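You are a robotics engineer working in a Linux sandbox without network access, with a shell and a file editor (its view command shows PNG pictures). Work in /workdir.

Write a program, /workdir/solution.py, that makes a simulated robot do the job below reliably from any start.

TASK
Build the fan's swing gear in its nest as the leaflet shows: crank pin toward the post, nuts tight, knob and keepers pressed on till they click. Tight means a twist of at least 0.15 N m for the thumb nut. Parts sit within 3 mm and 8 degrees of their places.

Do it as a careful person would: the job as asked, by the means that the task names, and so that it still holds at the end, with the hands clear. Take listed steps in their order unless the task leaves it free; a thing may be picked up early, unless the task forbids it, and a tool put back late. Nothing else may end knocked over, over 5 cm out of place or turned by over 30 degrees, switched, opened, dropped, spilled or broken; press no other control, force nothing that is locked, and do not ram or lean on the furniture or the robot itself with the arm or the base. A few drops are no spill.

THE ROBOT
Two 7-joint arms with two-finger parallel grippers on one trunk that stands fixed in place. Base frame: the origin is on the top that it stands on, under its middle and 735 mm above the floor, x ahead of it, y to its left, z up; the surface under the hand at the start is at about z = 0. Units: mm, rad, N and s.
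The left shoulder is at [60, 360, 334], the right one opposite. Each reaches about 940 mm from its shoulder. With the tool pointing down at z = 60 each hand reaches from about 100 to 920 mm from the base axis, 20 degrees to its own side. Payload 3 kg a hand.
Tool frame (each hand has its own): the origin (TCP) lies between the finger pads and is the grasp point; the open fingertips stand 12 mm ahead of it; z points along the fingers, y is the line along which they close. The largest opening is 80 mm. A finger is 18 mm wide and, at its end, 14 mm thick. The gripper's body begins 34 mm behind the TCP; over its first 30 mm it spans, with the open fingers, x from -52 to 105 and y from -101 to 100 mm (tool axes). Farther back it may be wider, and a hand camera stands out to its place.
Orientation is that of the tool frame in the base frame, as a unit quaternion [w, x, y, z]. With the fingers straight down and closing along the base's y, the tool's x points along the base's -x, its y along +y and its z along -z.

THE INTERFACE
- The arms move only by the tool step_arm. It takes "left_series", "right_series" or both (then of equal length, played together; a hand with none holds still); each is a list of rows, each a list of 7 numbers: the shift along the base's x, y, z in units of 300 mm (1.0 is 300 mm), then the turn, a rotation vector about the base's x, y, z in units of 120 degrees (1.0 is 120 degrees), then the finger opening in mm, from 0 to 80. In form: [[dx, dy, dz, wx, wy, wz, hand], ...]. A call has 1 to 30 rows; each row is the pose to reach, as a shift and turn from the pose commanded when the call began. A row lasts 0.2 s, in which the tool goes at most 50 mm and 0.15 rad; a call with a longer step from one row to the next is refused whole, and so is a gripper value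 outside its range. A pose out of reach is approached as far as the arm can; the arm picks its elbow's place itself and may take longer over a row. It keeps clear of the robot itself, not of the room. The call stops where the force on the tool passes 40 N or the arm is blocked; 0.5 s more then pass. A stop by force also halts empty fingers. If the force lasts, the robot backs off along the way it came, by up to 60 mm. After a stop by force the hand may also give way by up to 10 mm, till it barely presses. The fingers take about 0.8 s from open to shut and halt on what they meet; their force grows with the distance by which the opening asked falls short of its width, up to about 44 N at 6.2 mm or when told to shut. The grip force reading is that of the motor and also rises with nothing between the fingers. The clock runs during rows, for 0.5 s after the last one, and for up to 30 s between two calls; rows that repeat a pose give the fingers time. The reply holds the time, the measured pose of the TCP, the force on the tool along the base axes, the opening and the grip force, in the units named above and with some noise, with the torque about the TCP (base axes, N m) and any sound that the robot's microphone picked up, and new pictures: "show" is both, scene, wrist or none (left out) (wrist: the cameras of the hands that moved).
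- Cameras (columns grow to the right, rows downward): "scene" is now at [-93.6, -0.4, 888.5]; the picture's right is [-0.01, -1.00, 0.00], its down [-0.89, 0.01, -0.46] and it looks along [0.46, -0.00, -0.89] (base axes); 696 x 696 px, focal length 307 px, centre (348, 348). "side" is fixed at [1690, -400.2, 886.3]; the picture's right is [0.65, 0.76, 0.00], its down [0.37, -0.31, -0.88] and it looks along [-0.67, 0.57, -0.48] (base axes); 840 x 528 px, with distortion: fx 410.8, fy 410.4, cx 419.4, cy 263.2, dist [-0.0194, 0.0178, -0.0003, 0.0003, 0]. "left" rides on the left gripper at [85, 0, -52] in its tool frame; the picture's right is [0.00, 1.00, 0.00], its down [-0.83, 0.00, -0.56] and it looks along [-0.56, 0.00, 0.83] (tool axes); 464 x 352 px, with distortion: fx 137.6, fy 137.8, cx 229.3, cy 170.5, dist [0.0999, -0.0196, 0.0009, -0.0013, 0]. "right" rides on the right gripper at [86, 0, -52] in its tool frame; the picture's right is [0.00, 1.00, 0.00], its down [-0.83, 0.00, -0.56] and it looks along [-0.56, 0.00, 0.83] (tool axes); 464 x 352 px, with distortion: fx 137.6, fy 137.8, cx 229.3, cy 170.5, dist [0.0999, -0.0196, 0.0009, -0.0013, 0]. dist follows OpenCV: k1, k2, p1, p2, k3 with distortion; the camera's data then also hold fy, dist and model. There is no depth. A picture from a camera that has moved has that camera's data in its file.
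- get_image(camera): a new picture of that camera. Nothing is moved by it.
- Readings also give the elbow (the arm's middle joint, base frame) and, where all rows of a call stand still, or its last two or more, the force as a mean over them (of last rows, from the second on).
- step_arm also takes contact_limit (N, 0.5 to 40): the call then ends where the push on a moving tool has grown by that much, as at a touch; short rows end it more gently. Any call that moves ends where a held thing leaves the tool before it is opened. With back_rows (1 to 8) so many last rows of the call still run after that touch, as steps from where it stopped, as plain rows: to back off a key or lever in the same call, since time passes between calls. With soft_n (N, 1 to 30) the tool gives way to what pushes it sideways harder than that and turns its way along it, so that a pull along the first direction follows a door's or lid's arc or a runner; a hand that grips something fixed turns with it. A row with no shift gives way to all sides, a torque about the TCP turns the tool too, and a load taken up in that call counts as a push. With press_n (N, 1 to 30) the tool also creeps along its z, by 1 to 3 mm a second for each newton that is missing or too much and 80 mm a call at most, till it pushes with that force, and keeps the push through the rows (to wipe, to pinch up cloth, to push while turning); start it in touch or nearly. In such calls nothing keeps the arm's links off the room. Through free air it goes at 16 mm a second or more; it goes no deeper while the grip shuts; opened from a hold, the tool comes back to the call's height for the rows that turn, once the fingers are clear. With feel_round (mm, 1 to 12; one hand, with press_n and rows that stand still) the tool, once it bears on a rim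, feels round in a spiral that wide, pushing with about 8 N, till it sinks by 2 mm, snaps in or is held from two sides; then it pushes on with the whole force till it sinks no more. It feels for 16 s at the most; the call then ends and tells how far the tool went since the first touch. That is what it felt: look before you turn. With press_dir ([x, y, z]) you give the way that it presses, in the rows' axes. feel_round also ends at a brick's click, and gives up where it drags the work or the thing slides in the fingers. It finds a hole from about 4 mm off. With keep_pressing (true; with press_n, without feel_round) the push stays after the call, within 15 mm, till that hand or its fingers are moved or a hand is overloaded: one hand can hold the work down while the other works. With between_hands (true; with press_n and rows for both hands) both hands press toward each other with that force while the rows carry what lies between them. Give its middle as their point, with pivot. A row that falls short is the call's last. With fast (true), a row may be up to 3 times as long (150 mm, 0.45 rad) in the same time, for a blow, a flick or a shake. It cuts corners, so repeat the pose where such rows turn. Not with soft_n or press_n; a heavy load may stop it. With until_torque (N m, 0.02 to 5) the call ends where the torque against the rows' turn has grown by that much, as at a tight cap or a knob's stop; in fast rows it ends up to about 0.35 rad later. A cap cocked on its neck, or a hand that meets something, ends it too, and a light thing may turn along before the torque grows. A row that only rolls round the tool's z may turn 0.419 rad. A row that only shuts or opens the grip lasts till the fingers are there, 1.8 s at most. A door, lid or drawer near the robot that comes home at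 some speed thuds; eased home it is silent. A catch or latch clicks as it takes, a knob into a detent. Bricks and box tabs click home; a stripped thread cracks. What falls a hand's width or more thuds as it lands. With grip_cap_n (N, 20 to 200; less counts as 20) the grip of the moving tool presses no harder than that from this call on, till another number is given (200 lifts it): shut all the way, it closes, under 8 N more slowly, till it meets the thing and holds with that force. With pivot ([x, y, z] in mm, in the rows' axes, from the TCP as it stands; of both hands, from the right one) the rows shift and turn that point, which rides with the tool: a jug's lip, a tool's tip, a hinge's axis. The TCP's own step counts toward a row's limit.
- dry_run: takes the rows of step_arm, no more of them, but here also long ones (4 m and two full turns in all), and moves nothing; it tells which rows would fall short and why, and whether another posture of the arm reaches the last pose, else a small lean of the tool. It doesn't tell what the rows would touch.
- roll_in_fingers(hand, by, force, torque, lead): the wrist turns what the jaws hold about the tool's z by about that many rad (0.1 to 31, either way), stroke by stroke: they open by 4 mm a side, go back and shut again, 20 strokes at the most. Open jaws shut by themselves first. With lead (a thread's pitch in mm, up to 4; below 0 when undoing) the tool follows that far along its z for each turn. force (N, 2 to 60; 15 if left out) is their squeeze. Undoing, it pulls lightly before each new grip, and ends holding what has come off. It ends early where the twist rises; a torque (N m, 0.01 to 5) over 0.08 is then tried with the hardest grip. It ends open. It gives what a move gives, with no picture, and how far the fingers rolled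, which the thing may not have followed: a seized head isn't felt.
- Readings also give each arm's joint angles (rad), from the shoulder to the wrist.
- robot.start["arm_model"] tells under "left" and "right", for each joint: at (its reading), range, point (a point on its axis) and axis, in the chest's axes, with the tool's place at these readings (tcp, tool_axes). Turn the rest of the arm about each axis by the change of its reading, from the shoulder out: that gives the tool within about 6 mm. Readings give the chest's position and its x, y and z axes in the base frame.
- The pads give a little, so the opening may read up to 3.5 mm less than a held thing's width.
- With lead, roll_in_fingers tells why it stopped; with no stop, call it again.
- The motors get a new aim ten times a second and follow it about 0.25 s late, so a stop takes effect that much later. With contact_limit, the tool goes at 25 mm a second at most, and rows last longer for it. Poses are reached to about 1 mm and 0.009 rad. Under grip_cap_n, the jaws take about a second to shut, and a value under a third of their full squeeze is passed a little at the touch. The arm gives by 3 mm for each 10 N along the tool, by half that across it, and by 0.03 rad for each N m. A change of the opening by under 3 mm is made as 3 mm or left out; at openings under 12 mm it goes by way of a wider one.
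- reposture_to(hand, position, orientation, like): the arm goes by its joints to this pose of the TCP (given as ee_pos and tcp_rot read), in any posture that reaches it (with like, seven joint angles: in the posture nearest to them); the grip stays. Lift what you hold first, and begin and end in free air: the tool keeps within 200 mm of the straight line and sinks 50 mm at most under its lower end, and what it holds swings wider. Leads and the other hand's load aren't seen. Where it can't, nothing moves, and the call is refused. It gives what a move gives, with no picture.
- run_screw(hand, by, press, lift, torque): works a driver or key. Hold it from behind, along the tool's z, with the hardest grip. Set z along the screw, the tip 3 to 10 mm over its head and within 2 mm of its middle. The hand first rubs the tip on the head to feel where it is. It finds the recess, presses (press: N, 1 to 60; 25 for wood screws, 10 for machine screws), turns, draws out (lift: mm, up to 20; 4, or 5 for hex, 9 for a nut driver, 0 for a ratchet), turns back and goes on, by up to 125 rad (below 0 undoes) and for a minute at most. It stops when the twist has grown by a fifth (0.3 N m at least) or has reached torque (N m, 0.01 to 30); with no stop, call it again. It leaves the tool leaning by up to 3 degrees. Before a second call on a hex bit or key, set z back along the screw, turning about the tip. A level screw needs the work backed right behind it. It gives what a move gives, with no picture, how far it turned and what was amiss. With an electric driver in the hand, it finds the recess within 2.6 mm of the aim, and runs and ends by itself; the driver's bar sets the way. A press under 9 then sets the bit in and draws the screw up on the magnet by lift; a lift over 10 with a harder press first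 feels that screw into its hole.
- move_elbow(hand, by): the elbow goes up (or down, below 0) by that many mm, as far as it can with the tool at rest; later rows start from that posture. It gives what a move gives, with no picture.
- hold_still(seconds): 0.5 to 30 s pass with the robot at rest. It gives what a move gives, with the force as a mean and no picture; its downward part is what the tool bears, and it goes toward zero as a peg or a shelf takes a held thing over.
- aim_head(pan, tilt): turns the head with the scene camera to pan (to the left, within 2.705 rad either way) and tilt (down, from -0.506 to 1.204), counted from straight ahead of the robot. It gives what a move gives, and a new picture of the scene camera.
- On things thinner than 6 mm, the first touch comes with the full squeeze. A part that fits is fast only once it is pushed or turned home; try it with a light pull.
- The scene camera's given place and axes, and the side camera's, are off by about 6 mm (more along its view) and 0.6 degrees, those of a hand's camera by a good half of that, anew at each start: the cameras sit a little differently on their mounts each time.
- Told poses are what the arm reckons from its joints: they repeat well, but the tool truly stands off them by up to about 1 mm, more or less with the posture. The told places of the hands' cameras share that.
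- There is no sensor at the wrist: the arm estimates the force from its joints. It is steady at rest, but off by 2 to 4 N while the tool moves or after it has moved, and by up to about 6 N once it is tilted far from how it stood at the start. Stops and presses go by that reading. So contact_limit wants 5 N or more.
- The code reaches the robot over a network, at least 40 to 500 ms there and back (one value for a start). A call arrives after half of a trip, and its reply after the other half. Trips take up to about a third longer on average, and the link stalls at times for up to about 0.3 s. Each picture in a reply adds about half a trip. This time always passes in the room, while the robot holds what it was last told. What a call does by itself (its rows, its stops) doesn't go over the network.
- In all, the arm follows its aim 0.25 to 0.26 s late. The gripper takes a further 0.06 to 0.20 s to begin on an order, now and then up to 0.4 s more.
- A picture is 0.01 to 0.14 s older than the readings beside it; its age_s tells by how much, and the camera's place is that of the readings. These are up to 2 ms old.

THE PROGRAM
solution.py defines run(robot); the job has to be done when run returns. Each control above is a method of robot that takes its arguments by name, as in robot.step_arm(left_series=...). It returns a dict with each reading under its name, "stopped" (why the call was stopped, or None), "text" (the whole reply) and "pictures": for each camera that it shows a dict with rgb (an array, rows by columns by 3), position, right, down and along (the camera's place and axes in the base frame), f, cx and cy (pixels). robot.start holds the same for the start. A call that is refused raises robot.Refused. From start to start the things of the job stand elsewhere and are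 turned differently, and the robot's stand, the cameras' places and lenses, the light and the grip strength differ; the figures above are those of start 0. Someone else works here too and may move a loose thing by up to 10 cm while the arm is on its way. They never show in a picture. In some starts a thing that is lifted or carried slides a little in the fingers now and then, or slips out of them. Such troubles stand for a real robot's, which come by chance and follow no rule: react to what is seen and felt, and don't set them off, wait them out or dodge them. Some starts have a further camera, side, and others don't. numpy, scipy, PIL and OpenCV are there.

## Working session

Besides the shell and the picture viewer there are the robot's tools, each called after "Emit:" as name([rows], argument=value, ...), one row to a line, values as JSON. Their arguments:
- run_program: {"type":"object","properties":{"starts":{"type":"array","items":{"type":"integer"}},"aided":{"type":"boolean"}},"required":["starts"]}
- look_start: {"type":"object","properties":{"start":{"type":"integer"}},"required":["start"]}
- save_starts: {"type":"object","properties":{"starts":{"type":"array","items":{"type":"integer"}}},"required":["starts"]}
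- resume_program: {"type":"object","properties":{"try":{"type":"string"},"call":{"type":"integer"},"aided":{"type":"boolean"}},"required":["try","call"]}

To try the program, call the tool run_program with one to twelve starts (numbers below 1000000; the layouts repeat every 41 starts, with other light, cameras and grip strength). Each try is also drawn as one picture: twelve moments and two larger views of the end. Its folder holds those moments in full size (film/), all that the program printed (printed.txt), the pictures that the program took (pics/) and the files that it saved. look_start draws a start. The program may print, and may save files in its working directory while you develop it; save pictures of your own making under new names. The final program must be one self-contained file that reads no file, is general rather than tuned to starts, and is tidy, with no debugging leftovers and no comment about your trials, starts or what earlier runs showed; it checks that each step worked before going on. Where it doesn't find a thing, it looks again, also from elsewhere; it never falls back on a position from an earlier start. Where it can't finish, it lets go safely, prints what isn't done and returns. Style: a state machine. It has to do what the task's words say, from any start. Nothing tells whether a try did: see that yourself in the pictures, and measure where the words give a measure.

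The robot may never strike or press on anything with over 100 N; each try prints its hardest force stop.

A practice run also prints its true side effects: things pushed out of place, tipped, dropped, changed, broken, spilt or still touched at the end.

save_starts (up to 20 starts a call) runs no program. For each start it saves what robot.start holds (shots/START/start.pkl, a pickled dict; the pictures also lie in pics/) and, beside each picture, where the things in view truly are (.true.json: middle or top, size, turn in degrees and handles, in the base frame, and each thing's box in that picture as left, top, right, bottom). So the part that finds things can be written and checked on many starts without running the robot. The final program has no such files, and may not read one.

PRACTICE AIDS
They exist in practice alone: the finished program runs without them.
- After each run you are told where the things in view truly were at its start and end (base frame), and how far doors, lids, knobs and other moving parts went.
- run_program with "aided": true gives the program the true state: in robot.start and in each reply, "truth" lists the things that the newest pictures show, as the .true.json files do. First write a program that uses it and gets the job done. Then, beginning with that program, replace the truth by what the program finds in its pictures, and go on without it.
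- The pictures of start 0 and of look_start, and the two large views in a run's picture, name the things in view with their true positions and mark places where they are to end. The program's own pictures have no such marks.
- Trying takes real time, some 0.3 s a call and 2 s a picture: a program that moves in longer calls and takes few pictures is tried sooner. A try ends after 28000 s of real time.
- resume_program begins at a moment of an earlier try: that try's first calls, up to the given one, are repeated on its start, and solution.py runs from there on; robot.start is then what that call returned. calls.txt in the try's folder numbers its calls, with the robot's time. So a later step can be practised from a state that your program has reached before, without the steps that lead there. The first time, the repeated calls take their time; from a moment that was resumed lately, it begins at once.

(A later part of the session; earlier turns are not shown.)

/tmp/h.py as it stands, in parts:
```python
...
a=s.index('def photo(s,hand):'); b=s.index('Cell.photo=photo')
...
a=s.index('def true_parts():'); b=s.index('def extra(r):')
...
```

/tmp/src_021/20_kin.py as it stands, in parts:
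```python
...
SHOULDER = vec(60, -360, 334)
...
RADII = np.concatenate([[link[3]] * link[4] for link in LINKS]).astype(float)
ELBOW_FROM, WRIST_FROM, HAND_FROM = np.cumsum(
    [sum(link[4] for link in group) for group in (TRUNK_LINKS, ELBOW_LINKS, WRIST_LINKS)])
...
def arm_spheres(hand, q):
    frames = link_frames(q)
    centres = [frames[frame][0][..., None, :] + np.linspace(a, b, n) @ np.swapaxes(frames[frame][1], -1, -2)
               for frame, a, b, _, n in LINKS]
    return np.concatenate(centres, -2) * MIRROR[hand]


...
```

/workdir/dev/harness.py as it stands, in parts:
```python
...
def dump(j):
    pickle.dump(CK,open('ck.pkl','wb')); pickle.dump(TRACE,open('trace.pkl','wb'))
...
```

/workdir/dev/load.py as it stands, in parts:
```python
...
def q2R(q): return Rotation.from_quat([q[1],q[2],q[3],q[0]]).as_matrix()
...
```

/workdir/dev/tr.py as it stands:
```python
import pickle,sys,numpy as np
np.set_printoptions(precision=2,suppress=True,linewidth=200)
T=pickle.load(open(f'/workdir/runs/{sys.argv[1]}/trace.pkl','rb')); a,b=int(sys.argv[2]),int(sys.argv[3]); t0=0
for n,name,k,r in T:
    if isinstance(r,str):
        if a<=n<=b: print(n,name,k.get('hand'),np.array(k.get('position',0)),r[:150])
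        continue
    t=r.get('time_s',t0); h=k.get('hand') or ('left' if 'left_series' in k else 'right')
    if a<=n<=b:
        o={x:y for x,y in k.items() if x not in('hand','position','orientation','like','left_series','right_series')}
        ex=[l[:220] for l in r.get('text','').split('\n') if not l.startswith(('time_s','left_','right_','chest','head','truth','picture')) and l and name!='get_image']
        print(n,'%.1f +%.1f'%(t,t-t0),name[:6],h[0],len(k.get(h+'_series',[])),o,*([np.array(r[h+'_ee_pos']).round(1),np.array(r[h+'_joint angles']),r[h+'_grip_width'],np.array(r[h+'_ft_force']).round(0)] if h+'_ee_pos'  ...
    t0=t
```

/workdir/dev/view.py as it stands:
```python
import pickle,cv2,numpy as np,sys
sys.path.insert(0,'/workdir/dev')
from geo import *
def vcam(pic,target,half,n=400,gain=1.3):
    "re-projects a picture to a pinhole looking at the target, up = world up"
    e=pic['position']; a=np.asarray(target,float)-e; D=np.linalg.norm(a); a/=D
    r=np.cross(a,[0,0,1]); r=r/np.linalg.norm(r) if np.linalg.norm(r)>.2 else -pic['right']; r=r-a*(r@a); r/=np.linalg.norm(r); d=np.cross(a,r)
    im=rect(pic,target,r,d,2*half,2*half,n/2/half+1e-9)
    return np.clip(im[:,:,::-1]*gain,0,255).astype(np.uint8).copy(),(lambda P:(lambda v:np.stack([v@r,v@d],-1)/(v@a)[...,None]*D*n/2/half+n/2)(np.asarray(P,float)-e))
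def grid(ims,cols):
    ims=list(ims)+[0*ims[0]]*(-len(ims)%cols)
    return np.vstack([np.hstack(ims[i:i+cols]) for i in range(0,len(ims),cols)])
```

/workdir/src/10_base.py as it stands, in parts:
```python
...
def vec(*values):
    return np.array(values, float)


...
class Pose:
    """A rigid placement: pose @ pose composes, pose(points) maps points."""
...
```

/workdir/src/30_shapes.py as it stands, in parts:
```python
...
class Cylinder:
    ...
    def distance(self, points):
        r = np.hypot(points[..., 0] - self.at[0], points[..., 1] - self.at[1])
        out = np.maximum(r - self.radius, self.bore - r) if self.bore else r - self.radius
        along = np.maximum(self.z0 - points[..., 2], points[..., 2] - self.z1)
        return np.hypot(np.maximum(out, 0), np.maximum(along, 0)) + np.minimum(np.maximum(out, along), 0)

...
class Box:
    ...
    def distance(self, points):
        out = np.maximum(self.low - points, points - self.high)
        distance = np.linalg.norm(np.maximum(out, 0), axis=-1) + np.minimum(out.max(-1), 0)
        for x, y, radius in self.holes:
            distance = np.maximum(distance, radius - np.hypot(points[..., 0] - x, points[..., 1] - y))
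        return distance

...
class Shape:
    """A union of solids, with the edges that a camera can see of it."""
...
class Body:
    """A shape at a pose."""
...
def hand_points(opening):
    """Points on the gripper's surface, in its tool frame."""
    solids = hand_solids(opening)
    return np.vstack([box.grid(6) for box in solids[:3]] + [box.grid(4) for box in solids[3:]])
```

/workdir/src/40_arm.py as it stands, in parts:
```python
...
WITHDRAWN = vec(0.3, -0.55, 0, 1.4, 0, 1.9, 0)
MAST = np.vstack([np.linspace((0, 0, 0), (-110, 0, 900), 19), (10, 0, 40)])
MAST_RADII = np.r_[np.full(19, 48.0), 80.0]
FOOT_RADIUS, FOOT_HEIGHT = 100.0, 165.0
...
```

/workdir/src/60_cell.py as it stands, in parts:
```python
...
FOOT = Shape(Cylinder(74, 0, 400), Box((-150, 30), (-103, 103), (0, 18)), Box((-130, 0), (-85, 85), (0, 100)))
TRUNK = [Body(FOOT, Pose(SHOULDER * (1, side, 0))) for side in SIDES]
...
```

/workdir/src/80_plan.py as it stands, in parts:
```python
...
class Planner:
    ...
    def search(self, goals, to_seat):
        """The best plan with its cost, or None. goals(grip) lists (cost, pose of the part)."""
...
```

```bash
cd /workdir && cat > /tmp/a4.py <<'E'
exec(open('/workdir/dev/load.py').read())
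T=pickle.load(open('/workdir/runs/025_start17/trace.pkl','rb'))
rows=[]
for n,name,k,r in T:
    if isinstance(r,str): print('refused',n,r[:100]); continue
    h=k.get('hand') or ('left' if 'left_series' in k else 'right')
    tx=r['text']; why='meet' if 'would meet' in tx else 'joint' if 'at its end' in tx else 'other' if 'out of reach' in tx else 'ok'
    if why=='other': print([l for l in tx.split('\n') if 'out of reach' in l])
    w,x,y,z=r[h+'_tcp_rot']
    rows.append((n,h,why,vec(*r[h+'_joint angles']),Pose(r[h+'_ee_pos'],q2R(r[h+'_tcp_rot']))))
pickle.dump([(n,h,w,q,t.p,t.R) for n,h,w,q,t in rows],open('/tmp/probe.pkl','wb'))
print(Counter(r[2] for r in rows))
FS=[Body(Shape(s),Pose(SHOULDER*(1,1,0))) for s in FOOT.solids]
for n,h,why,q,t in rows:
    if why!='meet': continue
    sp=arm_spheres(h,q); own=arm_spheres('right',WITHDRAWN if h=='left' else q)
    hp=t(hand_points(36))
    far=sp[WRIST_FROM:]; 
    d=np.linalg.norm(own[:ELBOW_FROM,None]-far[None],axis=-1)-RADII[:ELBOW_FROM,None]-RADII[WRIST_FROM:]
    i,k=np.unravel_index(d.argmin(),d.shape)
    mv=sp[ELBOW_FROM-8:]; d2=np.linalg.norm(MAST[:,None]-mv[None],axis=-1)-MAST_RADII[:,None]-RADII[ELBOW_FROM-8:]
    i2,k2=np.unravel_index(d2.argmin(),d2.shape)
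    from_foot = np.hypot(far[..., 0] - SHOULDER[0], np.abs(far[..., 1]) + SHOULDER[1]) - FOOT_RADIUS
    foot = np.hypot(np.maximum(from_foot, 0), np.maximum(far[..., 2] - FOOT_HEIGHT, 0)) - RADII[WRIST_FROM:]
    print(n,h[0],'own %3.0f (%2d,%2d) mast %3.0f (%2d,%2d) foot %3.0f (%d)'%(d.min(),i,k+WRIST_FROM,d2.min(),i2,k2+ELBOW_FROM-8,foot.min(),foot.argmin()+WRIST_FROM),'hand to',np.round([b.distance(hp).min() for b in FS+TRUNK[2:]]),t.p.round())
E
python3 /tmp/a4.py
```

```text
Counter({'ok': 388, 'meet': 80, 'joint': 2})
7 r own  46 ( 0,42) mast   3 ( 4,29) foot  14 (36) hand to [31. 45. 14. 58.] [  -2. -188.   40.]
18 r own  45 ( 0,42) mast  24 ( 4,29) foot  13 (36) hand to [31. 44. 14. 58.] [  -1. -188.   39.]
20 r own  40 ( 4,36) mast  33 ( 4,29) foot  -0 (36) hand to [16. 35. 10. 68.] [  -3. -201.   47.]
21 r own  42 ( 0,42) mast  28 ( 4,29) foot   5 (36) hand to [22. 38. 15. 65.] [  -3. -196.   44.]
22 r own  43 ( 0,42) mast  29 ( 4,29) foot   5 (36) hand to [23. 39. 17. 64.] [  -2. -196.   44.]
23 r own  43 ( 0,42) mast  29 ( 4,29) foot   5 (36) hand to [22. 39. 17. 64.] [  -2. -196.   44.]
24 r own  43 ( 0,42) mast  29 ( 4,29) foot   5 (36) hand to [22. 39. 17. 64.] [  -2. -196.   44.]
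25 r own  43 ( 0,42) mast  29 ( 4,29) foot   5 (36) hand to [22. 39. 17. 64.] [  -2. -196.   44.]
28 r own  46 ( 0,42) mast  34 (10,20) foot  14 (36) hand to [31. 45. 14. 58.] [  -1. -187.   40.]
30 r own  41 ( 4,36) mast  45 ( 5,29) foot  -0 (36) hand to [17. 46.  5. 56.] [ -18. -189.   51.]
34 r own  46 ( 0,42) mast  36 ( 4,29) foot  15 (36) hand to [32. 45. 16. 58.] [  -0. -188.   40.]
36 r own  72 ( 0,42) mast -27 ( 4,29) foot  35 (36) hand to [49. 59. 38. 48.] [ -38. -179.   52.]
38 r own  46 ( 0,42) mast  33 ( 4,29) foot  13 (36) hand to [31. 45. 15. 58.] [  -2. -188.   40.]
46 r own  45 ( 0,42) mast  32 (10,20) foot  14 (36) hand to [31. 44. 14. 58.] [  -2. -188.   39.]
63 r own  32 ( 0,41) mast  39 ( 4,32) foot  -1 (42) hand to [ 21.  -3. -10.  46.] [   8. -232.   22.]
67 r own  33 ( 0,41) mast  33 ( 4,32) foot  -1 (42) hand to [ 20.  -2. -12.  47.] [  12. -231.   23.]
71 r own  33 ( 0,41) mast  33 ( 4,32) foot  -3 (42) hand to [ 19.  -2. -11.  48.] [  11. -232.   23.]
73 r own  32 ( 0,41) mast  34 ( 4,32) foot  -2 (42) hand to [ 20.  -1. -12.  46.] [  11. -230.   23.]
75 r own  35 ( 0,41) mast  26 ( 4,32) foot  -4 (42) hand to [19. -0. -9. 51.] [  11. -233.   27.]
77 r own  34 ( 0,41) mast  27 ( 4,32) foot  -4 (42) hand to [ 19.  -1. -10.  51.] [  12. -233.   24.]
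79 r own  35 ( 0,41) mast  36 ( 4,32) foot  -3 (42) hand to [20. -2. -8. 51.] [   5. -236.   28.]
81 r own  34 ( 0,48) mast  36 ( 4,32) foot  -2 (42) hand to [23. -4. -4. 53.] [  -3. -238.   26.]
83 r own  34 ( 0,41) mast  26 ( 4,32) foot  -3 (42) hand to [ 20.  -3. -10.  51.] [  13. -233.   22.]
85 r own  32 ( 0,48) mast  21 ( 4,32) foot   1 (42) hand to [27. -5. -3. 58.] [   2. -241.   26.]
87 r own  33 ( 0,41) mast  36 ( 4,32) foot  -4 (42) hand to [ 18.  -4. -10.  52.] [   6. -237.   26.]
89 r own  34 ( 0,41) mast  33 ( 4,32) foot  -1 (42) hand to [21. -2. -9. 48.] [  10. -232.   24.]
91 r own  34 ( 0,41) mast  34 ( 4,32) foot  -3 (42) hand to [ 18.  -2. -10.  49.] [   8. -233.   25.]
93 r own  33 ( 0,41) mast  31 ( 4,32) foot  -2 (42) hand to [ 20.  -2. -11.  48.] [  11. -233.   23.]
97 r own  68 ( 5,42) mast -28 ( 4,32) foot  28 (42) hand to [49. 32. 24. 34.] [  31. -200.   35.]
99 r own  34 ( 0,41) mast  34 ( 4,32) foot  -1 (42) hand to [ 21.  -2. -10.  46.] [  10. -231.   24.]
101 r own  34 ( 0,41) mast  32 ( 4,32) foot   0 (42) hand to [ 22.  -0. -11.  44.] [  12. -229.   24.]
103 r own  36 ( 0,48) mast  29 (11,20) foot  19 (42) hand to [46. -0.  6. 43.] [ -12. -235.   31.]
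118 r own  40 ( 5,42) mast  33 ( 5,31) foot  -1 (42) hand to [23. 15. 33. 61.] [  58. -222.   25.]
124 r own  39 ( 5,42) mast  29 ( 4,32) foot  -2 (42) hand to [21. 15. 31. 63.] [  51. -222.   24.]
128 r own  40 ( 5,42) mast  32 ( 4,32) foot  -1 (42) hand to [24. 16. 32. 64.] [  62. -222.   22.]
132 r own  39 ( 5,42) mast  34 ( 4,31) foot  -1 (42) hand to [23. 14. 34. 60.] [  66. -223.   24.]
146 r own  40 ( 5,42) mast  34 ( 4,31) foot  -1 (42) hand to [24. 16. 33. 62.] [  63. -221.   23.]
150 r own  40 ( 5,42) mast  35 ( 5,31) foot  -1 (42) hand to [23. 16. 32. 60.] [  62. -220.   23.]
152 r own  40 ( 5,42) mast  29 ( 4,32) foot  -1 (42) hand to [23. 16. 32. 63.] [  58. -221.   22.]
156 r own  51 ( 5,42) mast -26 ( 4,32) foot  10 (42) hand to [35. 19. 34. 69.] [  29. -225.   27.]
174 r own  38 ( 4,41) mast  17 (19,42) foot  -3 (41) hand to [14. 25.  5. 42.] [ -14. -206.   29.]
178 r own  36 ( 4,41) mast  22 ( 4,29) foot  -4 (41) hand to [14. 25.  3. 43.] [ -21. -210.   37.]
180 r own  37 ( 4,41) mast  21 (19,42) foot  -3 (41) hand to [15. 32.  3. 41.] [ -25. -201.   38.]
184 r own  40 ( 4,41) mast  27 (19,42) foot  -0 (41) hand to [15. 33. 13. 48.] [  11. -194.   34.]
186 r own  36 ( 4,41) mast  20 (19,42) foot  -4 (41) hand to [14. 28.  4. 42.] [ -16. -204.   29.]
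192 r own  36 ( 4,41) mast  22 (19,42) foot  -4 (41) hand to [14. 27.  6. 44.] [ -12. -207.   39.]
194 r own  38 ( 4,41) mast  20 (19,42) foot  -3 (41) hand to [15. 28. 11. 48.] [   1. -202.   27.]
196 r own 100 ( 0,44) mast -29 (19,42) foot  68 (41) hand to [93. 85. 74. -3.] [  -6. -155.   37.]
204 r own  38 ( 4,41) mast  16 (19,42) foot  -2 (41) hand to [14. 33.  3. 45.] [ -17. -194.   31.]
208 r own  37 ( 1,41) mast  14 (19,42) foot  -2 (41) hand to [14. 33.  3. 42.] [ -18. -196.   22.]
222 r own  46 ( 0,42) mast  33 (19,36) foot  25 (42) hand to [50. 21. 15. 46.] [ -59. -207.   25.]
260 r own  46 ( 0,42) mast  30 (19,36) foot  20 (42) hand to [47. 22. 16. 43.] [ -50. -206.   24.]
274 l own  39 ( 4,41) mast  48 ( 5,32) foot  -1 (41) hand to [13. 18. 10. 67.] [  -4. -215.   35.]
276 l own  40 ( 4,41) mast  30 (19,36) foot  -0 (41) hand to [15. 21. 23. 42.] [  28. -213.   39.]
278 l own  40 ( 4,41) mast  14 (19,36) foot   0 (41) hand to [17. 35.  4. 24.] [ -19. -191.   42.]
280 l own  39 ( 1,41) mast  26 (19,36) foot  -1 (41) hand to [13. 26.  3. 37.] [  -7. -199.   22.]
282 l own  40 ( 1,41) mast  17 (19,36) foot   0 (41) hand to [14. 28.  3. 27.] [ -11. -194.   24.]
284 l own  39 ( 4,41) mast  32 (19,36) foot  -1 (41) hand to [15. 21. 22. 47.] [  30. -209.   37.]
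290 l own  41 ( 1,41) mast  25 (19,36) foot  -0 (41) hand to [14. 28.  8. 38.] [   2. -198.   24.]
292 l own  46 ( 0,42) mast  41 (19,36) foot   8 (41) hand to [23. 22. 18. 54.] [   4. -206.   26.]
304 l own  40 ( 4,41) mast  27 (19,36) foot   0 (41) hand to [13. 26. 11. 39.] [   4. -201.   32.]
306 l own  41 ( 1,41) mast  22 (19,36) foot   1 (41) hand to [15. 26.  4. 31.] [  -8. -199.   24.]
308 l own  41 ( 4,41) mast  31 (19,36) foot   0 (41) hand to [14. 19. 16. 43.] [  12. -207.   26.]
312 l own  43 ( 0,42) mast  27 ( 3,31) foot   4 (41) hand to [19. 26. 13. 50.] [   9. -202.   24.]
335 l own  41 ( 4,36) mast  18 (19,41) foot   1 (36) hand to [15. 21. 29. 37.] [  45. -204.   32.]
337 l own  41 ( 4,44) mast  59 (19,42) foot   1 (44) hand to [28.  7. 22. 76.] [  72. -236.   33.]
339 l own  41 ( 4,44) mast  46 (19,42) foot   1 (44) hand to [28.  8. 20. 76.] [  66. -231.   30.]
341 l own  42 ( 4,44) mast  58 (19,42) foot   2 (44) hand to [29. 11. 23. 82.] [  81. -230.   30.]
351 l own  38 ( 1,44) mast  37 (19,42) foot  -4 (45) hand to [23.  4. 12. 68.] [  31. -240.   33.]
361 l own  42 ( 4,44) mast  52 (19,42) foot   2 (44) hand to [29.  9. 22. 78.] [  72. -229.   31.]
363 l own  36 ( 4,36) mast  12 (10,19) foot  -5 (36) hand to [17.  7. 15. 74.] [  31. -227.   31.]
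365 l own  62 ( 4,44) mast -11 ( 6,24) foot  22 (44) hand to [47. 26. 36. 42.] [  30. -215.   39.]
383 l own  30 (12,32) mast -14 ( 5,31) foot  20 (36) hand to [45. 45. 45. 39.] [  34. -169.   27.]
396 l own  67 (12,32) mast -15 ( 5,31) foot  51 (36) hand to [74. 65. 67.  4.] [  17. -136.   32.]
398 l own  38 (12,32) mast   0 ( 5,31) foot  -2 (36) hand to [17. 46.  8. 51.] [   2. -185.   40.]
400 l own  23 (12,32) mast  -0 ( 5,31) foot  20 (36) hand to [38. 49. 36. 36.] [  12. -162.   36.]
414 l own  72 (12,32) mast -15 ( 5,31) foot  60 (36) hand to [84. 74. 78. -1.] [  16. -134.   36.]
416 l own  58 (12,32) mast -11 ( 4,31) foot  33 (36) hand to [57. 47. 49. 15.] [   7. -158.   24.]
443 l own  41 ( 4,44) mast  27 (11,19) foot   1 (44) hand to [ 30.  29.  34. 101.] [ 125. -231.   30.]
457 l own  40 ( 4,44) mast   7 ( 9,21) foot  -1 (44) hand to [ 29.  30.  28. 100.] [ 116. -229.   46.]
```

```bash
cd /workdir && cat > /tmp/a5.py <<'E'
exec(open('/workdir/dev/load.py').read())
from scipy.optimize import least_squares
rows=pickle.load(open('/tmp/probe.pkl','rb'))
S={n:arm_spheres(h,q)[WRIST_FROM:] for n,h,w,q,p,R in rows}; r=RADII[WRIST_FROM:]
B=[7,18,21,22,28,34,38,46,63,67,71,73,75,77,79,81,83,85,87,89,91,93,99,101,103,222,260,292,312]
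def gap(x,n):
    c=np.linspace((x[0],-360,x[2]),(x[1],-360,x[2]),2)
    return (np.linalg.norm(S[n][:,None]-c,axis=-1)-r[:,None]-x[3]).min()
f=lambda x: np.r_[[gap(x,n) for n in B],[min(gap(x,n)+1,0) for n in S],0.02*(x-[-10,50,60,100])]
x=least_squares(f,[-10,50,70,100]).x; print(x,np.round([gap(x,n) for n in B]),np.sort([gap(x,n) for n in S])[:20].round())
x=np.round(x)
for n,h,w,q,p,R in rows:
    if w=='meet' and n not in B: print(n,round(gap(x,n)),end='; ')
E
python3 /tmp/a5.py
```

```text
[ -0.49  -0.49  72.8  100.81] [ 3.  3. -1. -1.  3.  4.  3.  3. -2. -1. -1. -2.  0. -0. -0. -3. -0. -0. -2.  0. -1. -1. -0. -0.  4.  5.  3.  2.  0.] [-9. -3. -3. -2. -2. -2. -2. -2. -1. -1. -1. -1. -1. -1. -1. -1. -1. -1. -1. -1.]
20 -2; 23 -1; 24 -1; 25 -1; 30 11; 36 31; 97 31; 118 20; 124 17; 128 21; 132 23; 146 22; 150 21; 152 19; 156 20; 174 9; 178 7; 180 5; 184 21; 186 7; 192 11; 194 14; 196 59; 204 8; 208 6; 274 -2; 276 14; 278 11; 280 13; 282 13; 284 6; 290 10; 304 14; 306 16; 308 4; 335 34; 337 19; 339 17; 341 23; 351 2; 361 20; 363 6; 365 24; 383 33; 396 66; 398 13; 400 33; 414 70; 416 46; 443 35; 457 34; 
```

```bash
cd /workdir && grep -n -A32 "step 13 keeper: choose" runs/024_start9/dev.txt | cut -c1-260 | head -60; grep -E "keeper|knob" runs/024_start9/printed.txt | head
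```

```text
388:[945] t=1978 cpu=150 pic=136 step 13 keeper: choose
389-  plan 1.47 True left [ 312.54 -325.72   26.16] yaw -41 lean 0 -> [310.64 -37.86  83.46] yaw -90 lean 0
390-[945] t=1978 cpu=153 pic=136 step 13 keeper: approach
391-  near [ 0.15 -0.31 -0.16] [0. 0. 0.] 0.74 [ 312.68 -326.03   18.  ] [(([ 312., -326.,   18.]), 55.0, 0), (([310.,  19.,  75.]), 154.0, 1)]
392-[949] t=1990 cpu=153 pic=137 step 13 keeper: grip
393-  width 12.2 [0.8 0.4 0.2] [0.11 0.13 0.3 ]
394-  in hand TRUE [(([ 0.25, -0.48,  0.22]), (56.0, 0))]
395-[952] t=1993 cpu=153 pic=138 step 13 keeper: carry
396-[955] t=1999 cpu=153 pic=138 step 13 keeper: align
397-  in hand TRUE [(([ 0.22,  0.43, -0.23]), (7.0, 0))]
398-  case [-0.91  0.12 -0.67] 0.53 error [ -0.04  -0.56 -18.03] [-0.12  0.06 -0.34]
399-  in hand TRUE [(([-0.15, -0.12, -0.6 ]), (6.0, 0))]
400-  case [-0.19 -0.5   0.22] 0.45 error [  0.27  -0.54 -11.76] [-0.11  0.04  0.29]
401-  in hand TRUE [(([ 0.26,  0.42, -0.31]), (6.0, 0))]
402-  case [-0.28 -0.01 -0.48] 0.43 error [ -0.15   0.35 -13.8 ] [ 0.11 -0.2   0.09]
403-[960] t=2001 cpu=153 pic=141 step 13 keeper: insert
404-  short by 8.31 [ 0.79 -1.07] [1.  1.4 0.6]
405-  felt, short by 1.51 [-0.51 -0.27] [ 0.4 -0.3 -0.9] ["left joints allow a turn about the tool's z of: [3.84, -3.316]", 'the left tool went since the first touch: [-1.0, 0.7, -6.7]', 'stopped in row 3 (left hand): it sank and bears again, or is held from t
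406-[963] t=2007 cpu=153 pic=141 step 13 keeper: press
407-  pressed 15 [-0.32 -0.98 13.01] [-0.9  1.4 14.5] ["left joints allow a turn about the tool's z of: [3.84, -3.316]"]
408-  pressed 22 [-0.32 -1.28 12.61] [-2.6  3.2 20.2] ["left joints allow a turn about the tool's z of: [3.84, -3.316]"]
409-   SOUND 966 ['heard: snap']
410-  pressed 30 [-0.02 -1.68 12.41] [-4.3  6.  29.5] ["left joints allow a turn about the tool's z of: [3.84, -3.316]", 'heard: snap']
411-[967] t=2015 cpu=153 pic=141 step 13 keeper: release
412-   SOUND 968 ['heard: pop']
413-[968] t=2016 cpu=153 pic=141 step 13 keeper: verify
414-  near seat [-0.18 -0.02  2.25] [-0.53 -0.18  0.  ] 0.54 TRUE [(([-0.41, -0.08,  2.11]), (18.0, 0)), (([-0.41, 56.92,  0.11]), (155.0, 0))]
415-[976] t=2027 cpu=154 pic=143 step 13 keeper: next_step
416-[976] t=2027 cpu=154 pic=143 step 14 : true_crank
417-  crank 3.0000000000000004 0.2 [-0.39  0.57 -0.02] 0.71 0.93 [(([310.,  26.,  47.]), -89.0, 0)]
418-[981] t=2034 cpu=154 pic=144 step 14 : choose
419-[981] t=2034 cpu=154 pic=144 step 14 : finish
420-The swing gear is built.
```

```bash
cd /workdir && grep -n -E "keeper" runs/024_start15/dev.txt | cut -c1-240 | head -14;  grep -n -A22 "step 13 keeper: choose" runs/024_start15/dev.txt | cut -c1-240 | head -30
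```

```text
29:  sighting keeper [ 366.54 -528.15   16.51] 0.66
30:  inspect keeper [ 367.84 -525.56    4.51] 0.66
31:  inspect keeper [ 367.84 -526.86   11.51] 0.63
32:  fit keeper [ 367.43 -526.62    8.32] [0. 0. 1.] 0 [1.75 0.83 0.64] [(([ 367., -526.,    8.]), 3.0, 0), (([ 367., -411.,   18.]), -4.0, 0)]
33:  sighting keeper [ 366.54 -410.15   16.51] 0.64
34:  inspect keeper [ 367.84 -411.45   16.51] 0.6
35:  inspect keeper [ 367.84 -411.45   16.51] 0.59
36:  fit keeper [ 367.1  -411.78   17.88] [0. 0. 1.] -57 [1.98 0.81 0.63] [(([ 367., -411.,   18.]), -4.0, 0)]
319:[566] t=1375 cpu=102 pic=118 step 12 keeper: true_crank
322:[579] t=1392 cpu=103 pic=120 step 12 keeper: choose
324:[579] t=1392 cpu=107 pic=120 step 12 keeper: approach
326:[585] t=1405 cpu=107 pic=121 step 12 keeper: grip
329:[588] t=1408 cpu=107 pic=122 step 12 keeper: carry
330:[592] t=1415 cpu=107 pic=122 step 12 keeper: align
348:[611] t=1444 cpu=108 pic=127 step 13 keeper: choose
349-  plan 5.01 True right [ 367.42 -530.12   20.39] yaw 90 lean -30 -> [ 361.71 -191.29   86.87] yaw 120 lean -30
350-[611] t=1444 cpu=109 pic=127 step 13 keeper: approach
351-  near [-0.05 -3.01 -0.44] [0. 0. 0.] 0.66 [ 367.38 -529.63    7.88] [(([ 367., -526.,    6.]), 2.0, 0), (([ 361., -131.,   75.]), 33.0, 0)]
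352-[615] t=1454 cpu=109 pic=128 step 13 keeper: grip
353-  width 11.2 [0.4 1.5 1.9] [0.23 0.13 0.35]
354-  in hand TRUE [(([-2.71, -0.63,  3.84]), (2.0, 0))]
355-[618] t=1457 cpu=109 pic=129 step 13 keeper: carry
356-   SOUND 620 ['stopped (right hand): the held thing left the tool; the commanded pose is now the measured one']
357-  TROUBLE 13 the right arm was stopped: stopped (right hand): the held thing left the tool; the commanded pose is now the measured one
358-[620] t=1461 cpu=109 pic=129 step 13 keeper: recover
359-[622] t=1463 cpu=109 pic=129 step 13 keeper: survey
360-  sighting keeper [ 419.29 -352.4    16.51] 0.65
361-  inspect keeper [ 419.29 -352.4    16.51] 0.61
362-  inspect keeper [ 418.   -353.7    16.51] 0.58
363-  fit keeper [ 418.53 -354.28   17.74] [0. 0. 1.] 0 [1.98 0.83 0.61] [(([ 418., -354.,   18.]), 45.0, 0), (([ 361., -131.,   75.]), 33.0, 0)]
364:[634] t=1483 cpu=112 pic=132 step 13 keeper: choose
365-  plan 1.97 True right [ 418.52 -354.28   25.51] yaw 40 lean 0 -> [ 359.96 -188.26   82.81] yaw 90 lean 0
366-[634] t=1483 cpu=115 pic=132 step 13 keeper: approach
367-  near [ 0.4   0.59 -0.15] [0. 0. 0.] 0.81 [ 418.93 -353.69   17.36] [(([ 418., -354.,   18.]), 45.0, 0), (([ 361., -131.,   75.]), 33.0, 0)]
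368-[640] t=1497 cpu=115 pic=133 step 13 keeper: grip
369-  width 12.0 [ 0.6 -0.1  2.9] [-0.02 -0.01  0.14]
370-  in hand TRUE [(([-0.26, -0.15, -0.46]), (45.0, 0))]
371-[643] t=1500 cpu=115 pic=134 step 13 keeper: carry
372-[646] t=1505 cpu=115 pic=134 step 13 keeper: align
373-  in hand TRUE [(([-0.34,  0.07, -0.18]), (94.0, 0))]
374-  case [-0.22  0.2   0.1 ] 0.66 error [  0.39   0.26 -16.92] [-0.25 -0.17  0.06]
375-  in hand TRUE [(([-0.35,  0.2 , -0.72]), (94.0, 0))]
376-  case [-0.26  0.02  0.06] 0.71 error [ -0.74   0.15 -13.43] [ 0.24  0.01 -0.15]
377-  in hand TRUE [(([ 0.04, -0.7 , -0.82]), (94.0, 0))]
```

```bash
cd /workdir && python3 dev/tr.py 024_start9 961 970 | cut -c1-330; grep -h SOUND runs/02[1-4]*/dev.txt | sed 's/SOUND [0-9]* //' | sort | uniq -c; grep -h -B1 -A3 "heard: snap'\]$" runs/02[1-4]*/dev.txt | grep -E "pressed|near seat" | cut -c1-90 | head -50
```

```text
961 2002.5 +1.7 step_a l 9 {'contact_limit': 7} [311.2 -39.   91.5] [ 0.93  0.25  0.07  2.49 -0.04  0.4  -0.54] 12.2 [1. 1. 1.] left joints allow a turn about the tool's z of: [3.84, -3.316] stopped in row 5 (left hand): the force on the tool changed by as much as was asked; the commanded pose now lies on the row's line, as far 
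962 2005.6 +3.1 step_a l 3 {'press_n': 10, 'press_dir': [0, 0, -1], 'feel_round': 3} [309.9 -38.2  84.7] [ 0.93  0.27  0.07  2.5  -0.04  0.37 -0.53] 12.2 [ 0. -0. -1.] left joints allow a turn about the tool's z of: [3.84, -3.316] the left tool went since the first touch: [-1.0, 0.7, -6.7] stopped in row 3 (left hand): it sank a
963 2006.6 +1.0 step_a l 2 {} [309.8 -38.3  84.6] [ 0.93  0.27  0.07  2.5  -0.04  0.37 -0.53] 12.2 [ 1. -0. -0.] left joints allow a turn about the tool's z of: [3.84, -3.316]
964 2009.0 +2.4 step_a l 9 {'press_n': 15, 'press_dir': [0, 0, -1]} [310.1 -38.9  81.9] [ 0.93  0.28  0.08  2.5  -0.05  0.36 -0.53] 12.2 [-1.  1. 14.] left joints allow a turn about the tool's z of: [3.84, -3.316]
965 2011.4 +2.4 step_a l 9 {'press_n': 22, 'press_dir': [0, 0, -1]} [310.1 -39.2  81.5] [ 0.93  0.28  0.08  2.5  -0.05  0.36 -0.53] 12.2 [-3.  3. 20.] left joints allow a turn about the tool's z of: [3.84, -3.316]
966 2013.8 +2.4 step_a l 9 {'press_n': 30, 'press_dir': [0, 0, -1]} [310.4 -39.6  81.3] [ 0.93  0.28  0.08  2.49 -0.05  0.36 -0.53] 12.2 [-4.  6. 30.] left joints allow a turn about the tool's z of: [3.84, -3.316] heard: snap
967 2014.8 +1.0 step_a l 2 {} [310.4 -39.6  81.3] [ 0.93  0.28  0.08  2.49 -0.05  0.36 -0.53] 12.2 [-3.  4. 30.] left joints allow a turn about the tool's z of: [3.84, -3.316]
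968 2016.2 +1.4 step_a l 1 {} [310.4 -39.5  80.5] [ 0.92  0.28  0.08  2.49 -0.05  0.36 -0.52] 19.2 [2. 1. 0.] left joints allow a turn about the tool's z of: [3.84, -3.316] heard: pop
969 2017.4 +1.2 step_a l 2 {} [309.9 -37.4 100.5] [ 0.92  0.22  0.09  2.51 -0.04  0.41 -0.53] 19.2 [ 1. -0. -1.] left joints allow a turn about the tool's z of: [3.84, -3.316]
970 2019.2 +1.8 repost l 0 {} [361.1 -89.9 112. ] [ 1.01  0.34 -0.03  2.25  0.03  0.55  0.17] 19.2 [ 2.  1. -2.]
      1    ['heard: pop']
     21    ['heard: snap']
      1    ['stopped (right hand): the held thing left the tool; the commanded pose is now the measured one']
  pressed 22 1.62 [-0.22  1.79] [-1.6 -0.4 21.4] ["left joints allow a turn about the tool
  pressed 30 0.82 [-0.42  1.99] [-1.9  0.2 29.2] ["left joints allow a turn about the tool
  pressed 15 0.61 [1.14 0.76] [-3.9 -1.2 14.3] ["right joints allow a turn about the tool'
  pressed 22 -0.49 [0.94 0.96] [-6.  -3.  21.6] ["right joints allow a turn about the tool
  pressed 15 0.0 [-0.18 -0.76] [-6.   0.  14.8] ["right joints allow a turn about the tool
  pressed 15 1.67 [1.59 0.32] [-0.5  3.7 13.3] ["left joints allow a turn about the tool's
  pressed 22 0.57 [1.99 0.72] [ 0.1  3.1 22.2] ["left joints allow a turn about the tool's
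  pressed 15 0.62 [2.08 0.21] [-2.7 -1.4 15.4] ["right joints allow a turn about the tool'
  pressed 15 0.16 [0.65 0.19] [-0.8 -1.9 13.1] ["right joints allow a turn about the tool'
  pressed 22 -0.84 [ 0.35 -0.01] [-6.1 -4.1 22.4] ["right joints allow a turn about the to
  pressed 15 0.59 [ 1.47 -2.05] [-0.6  4.8 15.2] ["left joints allow a turn about the tool
  pressed 15 0.41 [ 1.1  -2.06] [-1.2  6.  15.8] ["left joints allow a turn about the tool
  pressed 22 -0.59 [ 1.8  -1.96] [-1.4  8.5 21.5] ["left joints allow a turn about the too
  pressed 15 0.0 [ 0.55 -0.13] [-3.  -1.3 14.8] ["right joints allow a turn about the tool
  pressed 15 1.58 [ 0.99 -0.57] [ 2.1  2.6 13.5] ["left joints allow a turn about the tool
  pressed 22 0.28 [ 1.99 -0.77] [-0.2  5.9 21.3] ["left joints allow a turn about the tool
  pressed 15 0.1 [ 1.74 -1.07] [-2.3  1.6 16.1] ["left joints allow a turn about the tool'
  pressed 22 -0.8 [ 1.74 -0.77] [-4.7  2.2 21.7] ["left joints allow a turn about the tool
  pressed 15 0.9 [ 0.77 -0.53] [-0.9 -1.7 13.4] ["right joints allow a turn about the tool
  pressed 22 -0.4 [ 0.77 -0.33] [-5.8 -5.1 21.5] ["right joints allow a turn about the too
  pressed 15 1.06 [ 0.98 -1.71] [-1.1  1.2 13.7] ["left joints allow a turn about the tool
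  pressed 15 0.41 [ 1.6  -1.86] [-4.1  1.8 15.2] ["left joints allow a turn about the tool
  pressed 22 -0.39 [ 1.6  -2.06] [-5.4  3.4 21.4] ["left joints allow a turn about the too
  pressed 30 -0.88 [0.41 1.22] [-7.5 -7.  30.2] ["right joints allow a turn about the tool
  pressed None -0.98 [0.11 1.02] [ 1.6 -2.9  4.3] ["right joints allow a turn about the to
  pressed 15 [ 1.09  0.12 19.54] [ 0.  -0.8 14.9] ["right joints allow a turn about the to
  near seat [0.49 0.42 1.97] [-0.33  0.05 -0.  ] 0.59 TRUE [(([0.69, 1.02, 1.64]), (-63.0,
  pressed 22 [ 2.29  1.18 14.83] [-0.4 -4.2 22.1] ["right joints allow a turn about the to
  pressed 30 [ 2.49  0.88 13.73] [-1.5 -5.9 29.9] ["right joints allow a turn about the to
  near seat [ 0.35 -0.58 -0.07] [-0.2   0.58 -0.  ] 0.57 TRUE [(([1.27, 0.39, 0.63]), (33.
  pressed 15 [ 0.92  0.02 14.74] [-4.3 -2.4 15.1] ["right joints allow a turn about the to
  pressed 22 [ 0.92  0.02 13.94] [-6.5 -2.9 21.5] ["right joints allow a turn about the to
  near seat [ 0.03 -0.81 -0.51] [-2.21 -1.47  0.  ] 0.6 TRUE [(([ 0.52, -0.09,  0.24]), (9
  pressed 15 [ 3.47  2.04 18.6 ] [-1.   0.7 14.9] ["left joints allow a turn about the too
  near seat [0.4  0.41 1.81] [-0.41  0.18  0.  ] 0.62 TRUE [(([ 0.17, -0.06,  0.6 ]), (19.
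  pressed 15 [ 1.8  -1.   12.78] [ 0.6  2.9 16. ] ["left joints allow a turn about the too
  near seat [0.27 0.24 1.16] [-0.04  0.24 -0.  ] 0.54 TRUE [(([   1.69, -344.79,  -57.32])
  pressed 22 [-0.32 -1.28 12.61] [-2.6  3.2 20.2] ["left joints allow a turn about the too
  pressed 30 [-0.02 -1.68 12.41] [-4.3  6.  29.5] ["left joints allow a turn about the too
```

```bash
cd /workdir && for s in 9 15; do awk '/step 11 pull knob: choose/,0' runs/024_start$s/dev.txt | grep -E "press|SOUND|near seat|touch|short by|calib" | sed 's/\["[a-z]* joints allow[^]]*\]"//' | cut -c1-210; grep calibrated runs/024_start$s/dev.txt; echo; done; python3 - <<'E'
import pickle,numpy as np
for s in (9,15):
    f=open(f'/workdir/runs/024_start{s}/log.pkl','rb'); L=[]
    while f.peek(1): L.append(pickle.load(f))
    for e in L[-2:]: print(s,[(t['name'],t['centre']) for t in e['truth'] if any(k in t['name'] for k in('knob','keeper','spindle','link','lid'))])
E
```

```text
  short by 2.15 [ 1.25 -0.31] [0.5 1.  1. ]
[900] t=1910 cpu=144 pic=126 step 11 pull knob: press
   SOUND 901 ['heard: snap']
  pressed 15 [ 3.47  2.04 18.6 ] [-1.   0.7 14.9] , 'heard: snap']
  near seat [0.4  0.41 1.81] [-0.41  0.18  0.  ] 0.62 TRUE [(([ 0.17, -0.06,  0.6 ]), (19.0, 0))]
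  short by 0.71 [ 1.09 -0.75] [ 1.5 -1.   0.4]
[934] t=1962 cpu=150 pic=134 step 12 keeper: press
   SOUND 935 ['heard: snap']
  pressed 15 [ 1.8  -1.   12.78] [ 0.6  2.9 16. ] , 'heard: snap']
  near seat [0.27 0.24 1.16] [-0.04  0.24 -0.  ] 0.54 TRUE [(([   1.69, -344.79,  -57.32]), (55.0, 0)), (([-0.31,  0.21, -0.32]), (154.0, 1))]
  short by 8.31 [ 0.79 -1.07] [1.  1.4 0.6]
  felt, short by 1.51 [-0.51 -0.27] [ 0.4 -0.3 -0.9] , 'the left tool went since the first touch: [-1.0, 0.7, -6.7]', 'stopped in row 3 (left hand): it sank and bears again, or is held from two sides; the comma
[963] t=2007 cpu=153 pic=141 step 13 keeper: press
  pressed 15 [-0.32 -0.98 13.01] [-0.9  1.4 14.5] ]
  pressed 22 [-0.32 -1.28 12.61] [-2.6  3.2 20.2] ]
   SOUND 966 ['heard: snap']
  pressed 30 [-0.02 -1.68 12.41] [-4.3  6.  29.5] , 'heard: snap']
   SOUND 968 ['heard: pop']
  near seat [-0.18 -0.02  2.25] [-0.53 -0.18  0.  ] 0.54 TRUE [(([-0.41, -0.08,  2.11]), (18.0, 0)), (([-0.41, 56.92,  0.11]), (155.0, 0))]
  calibrated 0.73 [310.52  50.14  12.16] 0.07737287898194281

  short by 4.3 [0.98 1.17] [0.2 0.3 2.4]
  felt, short by 4.4 [ 2.18 -1.53] [-0.8  1.6  2. ] , 'the right tool went since the first touch: [1.1, -1.9, 0.3]', 'stopped in row 3 (right hand): it sank and bears again, or is held from two sides; the comma
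[555] t=1358 cpu=101 pic=116 step 11 pull knob: press
   SOUND 556 ['heard: snap']
  pressed 15 [ 1.09  0.12 19.54] [ 0.  -0.8 14.9] , 'heard: snap']
  near seat [0.49 0.42 1.97] [-0.33  0.05 -0.  ] 0.59 TRUE [(([0.69, 1.02, 1.64]), (-63.0, 0))]
  short by 1.63 [0.44 0.32] [-0.2  0.9  2.8]
[598] t=1420 cpu=107 pic=125 step 12 keeper: press
  pressed 15 [ 1.99  0.98 15.03] [-0.7 -2.5 13.8] ]
  pressed 22 [ 2.29  1.18 14.83] [-0.4 -4.2 22.1] ]
   SOUND 601 ['heard: snap']
  pressed 30 [ 2.49  0.88 13.73] [-1.5 -5.9 29.9] , 'heard: snap']
  near seat [ 0.35 -0.58 -0.07] [-0.2   0.58 -0.  ] 0.57 TRUE [(([1.27, 0.39, 0.63]), (33.0, 0))]
   SOUND 620 ['stopped (right hand): the held thing left the tool; the commanded pose is now the measured one']
  short by 6.99 [-0.07  0.44] [0.2 0.2 1.9]
  felt, short by 0.89 [ 0.73 -0.16] [0.1 0.8 2.3] , 'the right tool went since the first touch: [0.8, -0.4, 0.4]', 'stopped in row 3 (right hand): it sank and bears again, or is held from two sides; the command
[654] t=1519 cpu=115 pic=137 step 13 keeper: press
  pressed 15 [ 0.92  0.02 14.74] [-4.3 -2.4 15.1] ]
   SOUND 656 ['heard: snap']
  pressed 22 [ 0.92  0.02 13.94] [-6.5 -2.9 21.5] , 'heard: snap']
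  near seat [ 0.03 -0.81 -0.51] [-2.21 -1.47  0.  ] 0.6 TRUE [(([ 0.52, -0.09,  0.24]), (90.0, 0)), (([ 1.52, 56.91,  0.24]), (34.0, 0))]
  calibrated 0.85 [ 360.04 -100.26   11.51] -0.05150080102312843

9 [('clutch spindle', [310.0, 82.0, 47.0]), ('gear case lid', [310.0, 55.0, 49.0]), ('swing link', [310.0, -10.0, 67.0]), ('pull knob', [310.0, 82.0, 79.0]), ('link keeper', [310.0, -38.0, 77.0]), ('link keeper', [310.0, 19.0, 75.0])]
9 [('clutch spindle', [310.0, 82.0, 47.0]), ('gear case lid', [310.0, 55.0, 49.0]), ('swing link', [310.0, -10.0, 67.0]), ('pull knob', [310.0, 82.0, 79.0]), ('link keeper', [310.0, -38.0, 77.0]), ('link keeper', [310.0, 19.0, 75.0])]
15 [('clutch spindle', [360.0, -68.0, 47.0]), ('gear case lid', [361.0, -96.0, 49.0]), ('swing link', [361.0, -160.0, 67.0]), ('pull knob', [360.0, -68.0, 79.0]), ('link keeper', [360.0, -188.0, 75.0]), ('link keeper', [361.0, -131.0, 75.0])]
15 [('clutch spindle', [360.0, -68.0, 47.0]), ('gear case lid', [361.0, -96.0, 49.0]), ('swing link', [361.0, -160.0, 67.0]), ('pull knob', [360.0, -68.0, 79.0]), ('link keeper', [360.0, -188.0, 75.0]), ('link keeper', [361.0, -131.0, 75.0])]
```

```bash
cd /workdir && grep -h "^  near \[" runs/02[1-4]*/dev.txt | python3 -c "
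import sys,re,numpy as np
v=[np.array(re.search(r'\[([^]]*)\]',l).group(1).split(),float) for l in sys.stdin]
n=np.sort(np.linalg.norm(v,axis=1)); print(len(n),np.percentile(n,[50,80,90,95]).round(2),n[-12:].round(1))"
python3 - <<'E'
import pickle
T=pickle.load(open('/workdir/runs/024_start9/trace.pkl','rb'))
for n,name,k,r in T:
    if n in(966,968): print({a:b for a,b in r.items() if a not in('text','truth') and not a.startswith(('left','right'))})
    if name=='get_image' and n<20: print(r.keys(), r['text'][:300])
E
```

```text
181 [0.76 1.18 1.41 1.56] [1.5 1.5 1.6 1.6 1.6 1.6 1.7 1.7 1.8 1.8 1.9 3. ]
dict_keys(['stopped', 'text', 'taken', 'truth']) taken
dict_keys(['stopped', 'text', 'taken', 'truth']) taken
dict_keys(['stopped', 'text', 'taken', 'truth']) taken
dict_keys(['stopped', 'text', 'taken', 'truth']) taken
dict_keys(['stopped', 'text', 'taken', 'truth']) taken
dict_keys(['stopped', 'text', 'taken', 'truth']) taken
dict_keys(['stopped', 'text', 'taken', 'truth']) taken
{'stopped': None, 'time_s': 2013.8, 'chest position': [-0.1, -0.1, 334.1], 'chest axes': [[1.0, 0.0, 0.0003], [0.0, 1.0, 0.0], [-0.0003, 0.0, 1.0]], 'heard': 'snap'}
{'stopped': None, 'time_s': 2016.2, 'chest position': [0.0, -0.1, 334.1], 'chest axes': [[1.0, 0.0, 0.0], [0.0, 1.0, 0.0], [0.0, 0.0, 1.0]], 'heard': 'pop'}
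```

```bash
cd /workdir && for d in runs/02[2-4]*; do grep -E "^  crank|true_crank" $d/dev.txt | sed "s/^/${d:5} /; s/\[[0-9]*\] t=.*step/step/" | cut -c1-140; done; cat /tmp/y.py | head -30
```

```text
024_start15 step 10 link: true_crank
024_start15   crank 0.0 -2.4 [ 0.2  -1.24 -0.05] 0.95 0.81 [(([ 360., -124.,   47.]), -90.0, 0)]
024_start15 step 12 keeper: true_crank
024_start15   crank -6.000000000000001 -4.6 [ 0.29 -1.29 -0.05] 0.84 0.74 [(([ 360., -124.,   47.]), -90.0, 0)]
024_start15   crank 3.0000000000000004 -0.3 [-0.37 -1.1  -0.05] 0.79 0.85 [(([ 360., -124.,   47.]), -85.0, 0)]
024_start15 step 14 : true_crank
024_start15   crank 9.0 6.3 [ 0.37 -1.58 -0.05] 0.83 0.64 [(([ 360., -124.,   47.]), -83.0, 0)]
024_start15   crank -3.0000000000000004 -2.7 [ 1.01 -1.5  -0.07] 0.85 0.77 [(([ 360., -124.,   47.]), -89.0, 0)]
024_start9 step 10 link: true_crank
024_start9   crank -6.000000000000001 -4.9 [-0.76  0.85  0.01] 0.74 0.97 [(([310.,  26.,  47.]), -94.0, 0)]
024_start9   crank 0.0 1.0 [-1.08  1.06  0.01] 0.75 0.84 [(([309.,  26.,  47.]), -89.0, 0)]
024_start9 step 12 keeper: true_crank
024_start9   crank 3.0000000000000004 3.1 [-0.91  0.89  0.  ] 0.7 0.79 [(([309.,  26.,  47.]), -89.0, 0)]
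024_start9 step 14 : true_crank
024_start9   crank 3.0000000000000004 0.2 [-0.39  0.57 -0.02] 0.71 0.93 [(([310.,  26.,  47.]), -89.0, 0)]
import pickle,sys,numpy as np,glob
for run in sys.argv[1:]:
    T=pickle.load(open(f'/workdir/runs/{run}/trace.pkl','rb')); CK=sorted(pickle.load(open(f'/workdir/runs/{run}/ck.pkl','rb')))
    last=None; out=[]
    for n,name,k,r in T:
        if isinstance(r,str): continue
        st=[c for c in CK if c[0]<n][-1] if n>0 else None
        for t in r.get('truth',[]):
            if t['name']=='crank gear' and st[1]>=4 and st[2] not in('choose','approach','grip','carry') or t['name']=='crank gear' and st[1]>4:
                if t['yaw']!=last: out.append(f"{n}/{st[1]}{st[2][:3]}{'F' if 'feel_round' in k else ''}:{t['yaw']+90:.0f}"); last=t['yaw']
    print(run,*out)grep: runs/022_start0/dev.txt: No such file or directory
grep: runs/023_start0/dev.txt: No such file or directory
```

```bash
cd /workdir && python3 /tmp/y.py $(ls runs | grep -E "^02[14]_") | cut -c1-300
```

```text
021_start0 234/4ali:0 235/4ali:-1 241/4insF:-3 338/8scr:-2 340/8scr:-3 364/8car:4 365/8car:5 370/8ali:6 372/8ins:7 373/8insF:12 376/8ali:10 378/8ali:9 381/8ins:10 382/8insF:13
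021_start1 242/4ali:2 248/4insF:1 451/10insF:-11 477/11insF:-10 480/11pre:-11 505/12ins:-10 506/12pre:-9 507/12pre:-7 508/12rel:-6
021_start10 268/4set:64 270/4set:62 271/4set:61 292/4ali:-3 397/8scr:-2 430/9ins:-3
021_start11 246/4ali:0 468/12pre:1 470/12rel:0 498/13pre:1 499/13rel:0
021_start2
021_start3 255/4ali:1 257/4insF:2 343/7ins:1 369/8scr:2 370/8scr:1 395/8car:2 400/8insF:5 403/8ali:1 407/8ali:2 408/8ins:1 409/8insF:6
021_start4 256/4ali:-1 378/8scr:-2 402/8car:2 404/8car:1 420/8ali:0 421/8ins:1 422/8insF:3
021_start5 233/4ali:-2 389/10ins:-3 390/10insF:-2 440/12pre:-1
021_start7 238/4ali:0 241/4ali:-1 244/4ins:0 387/9scr:-1 411/9car:-5 420/9ins:-4 421/9insF:0 422/9rec:-1 424/9ali:-3 428/9ali:-4 430/9insF:1 431/9rec:0 433/9ali:-2 439/9insF:0
021_start8 238/4ali:-1 241/4ali:-2 352/8scr:-1 403/9ins:-2 434/10insF:-1 485/12ins:1 486/12pre:2 487/12pre:4
024_start12 241/4ali:-1 243/4insF:0
024_start15 242/4ali:0 575/12tru:5 600/12pre:6 653/13insF:7 675/14tru:1
024_start6 287/4ali:-1 292/4ali:0 433/8scr:-1 447/8tig:0 448/8tig:-1
024_start9 242/4ali:-4 383/8ins:-3 384/8scr:-4 403/8tig:-5 480/8tig:-4 481/8tig:-5 506/8tig:-4 507/8tig:-5 606/9scr:-4 608/9scr:-5 676/9tig:-4 677/9tig:-5 754/9tig:-4 756/9tig:-5 784/9scr:-4 803/9tig:-5 828/9tig:-4 858/10tru:1
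```

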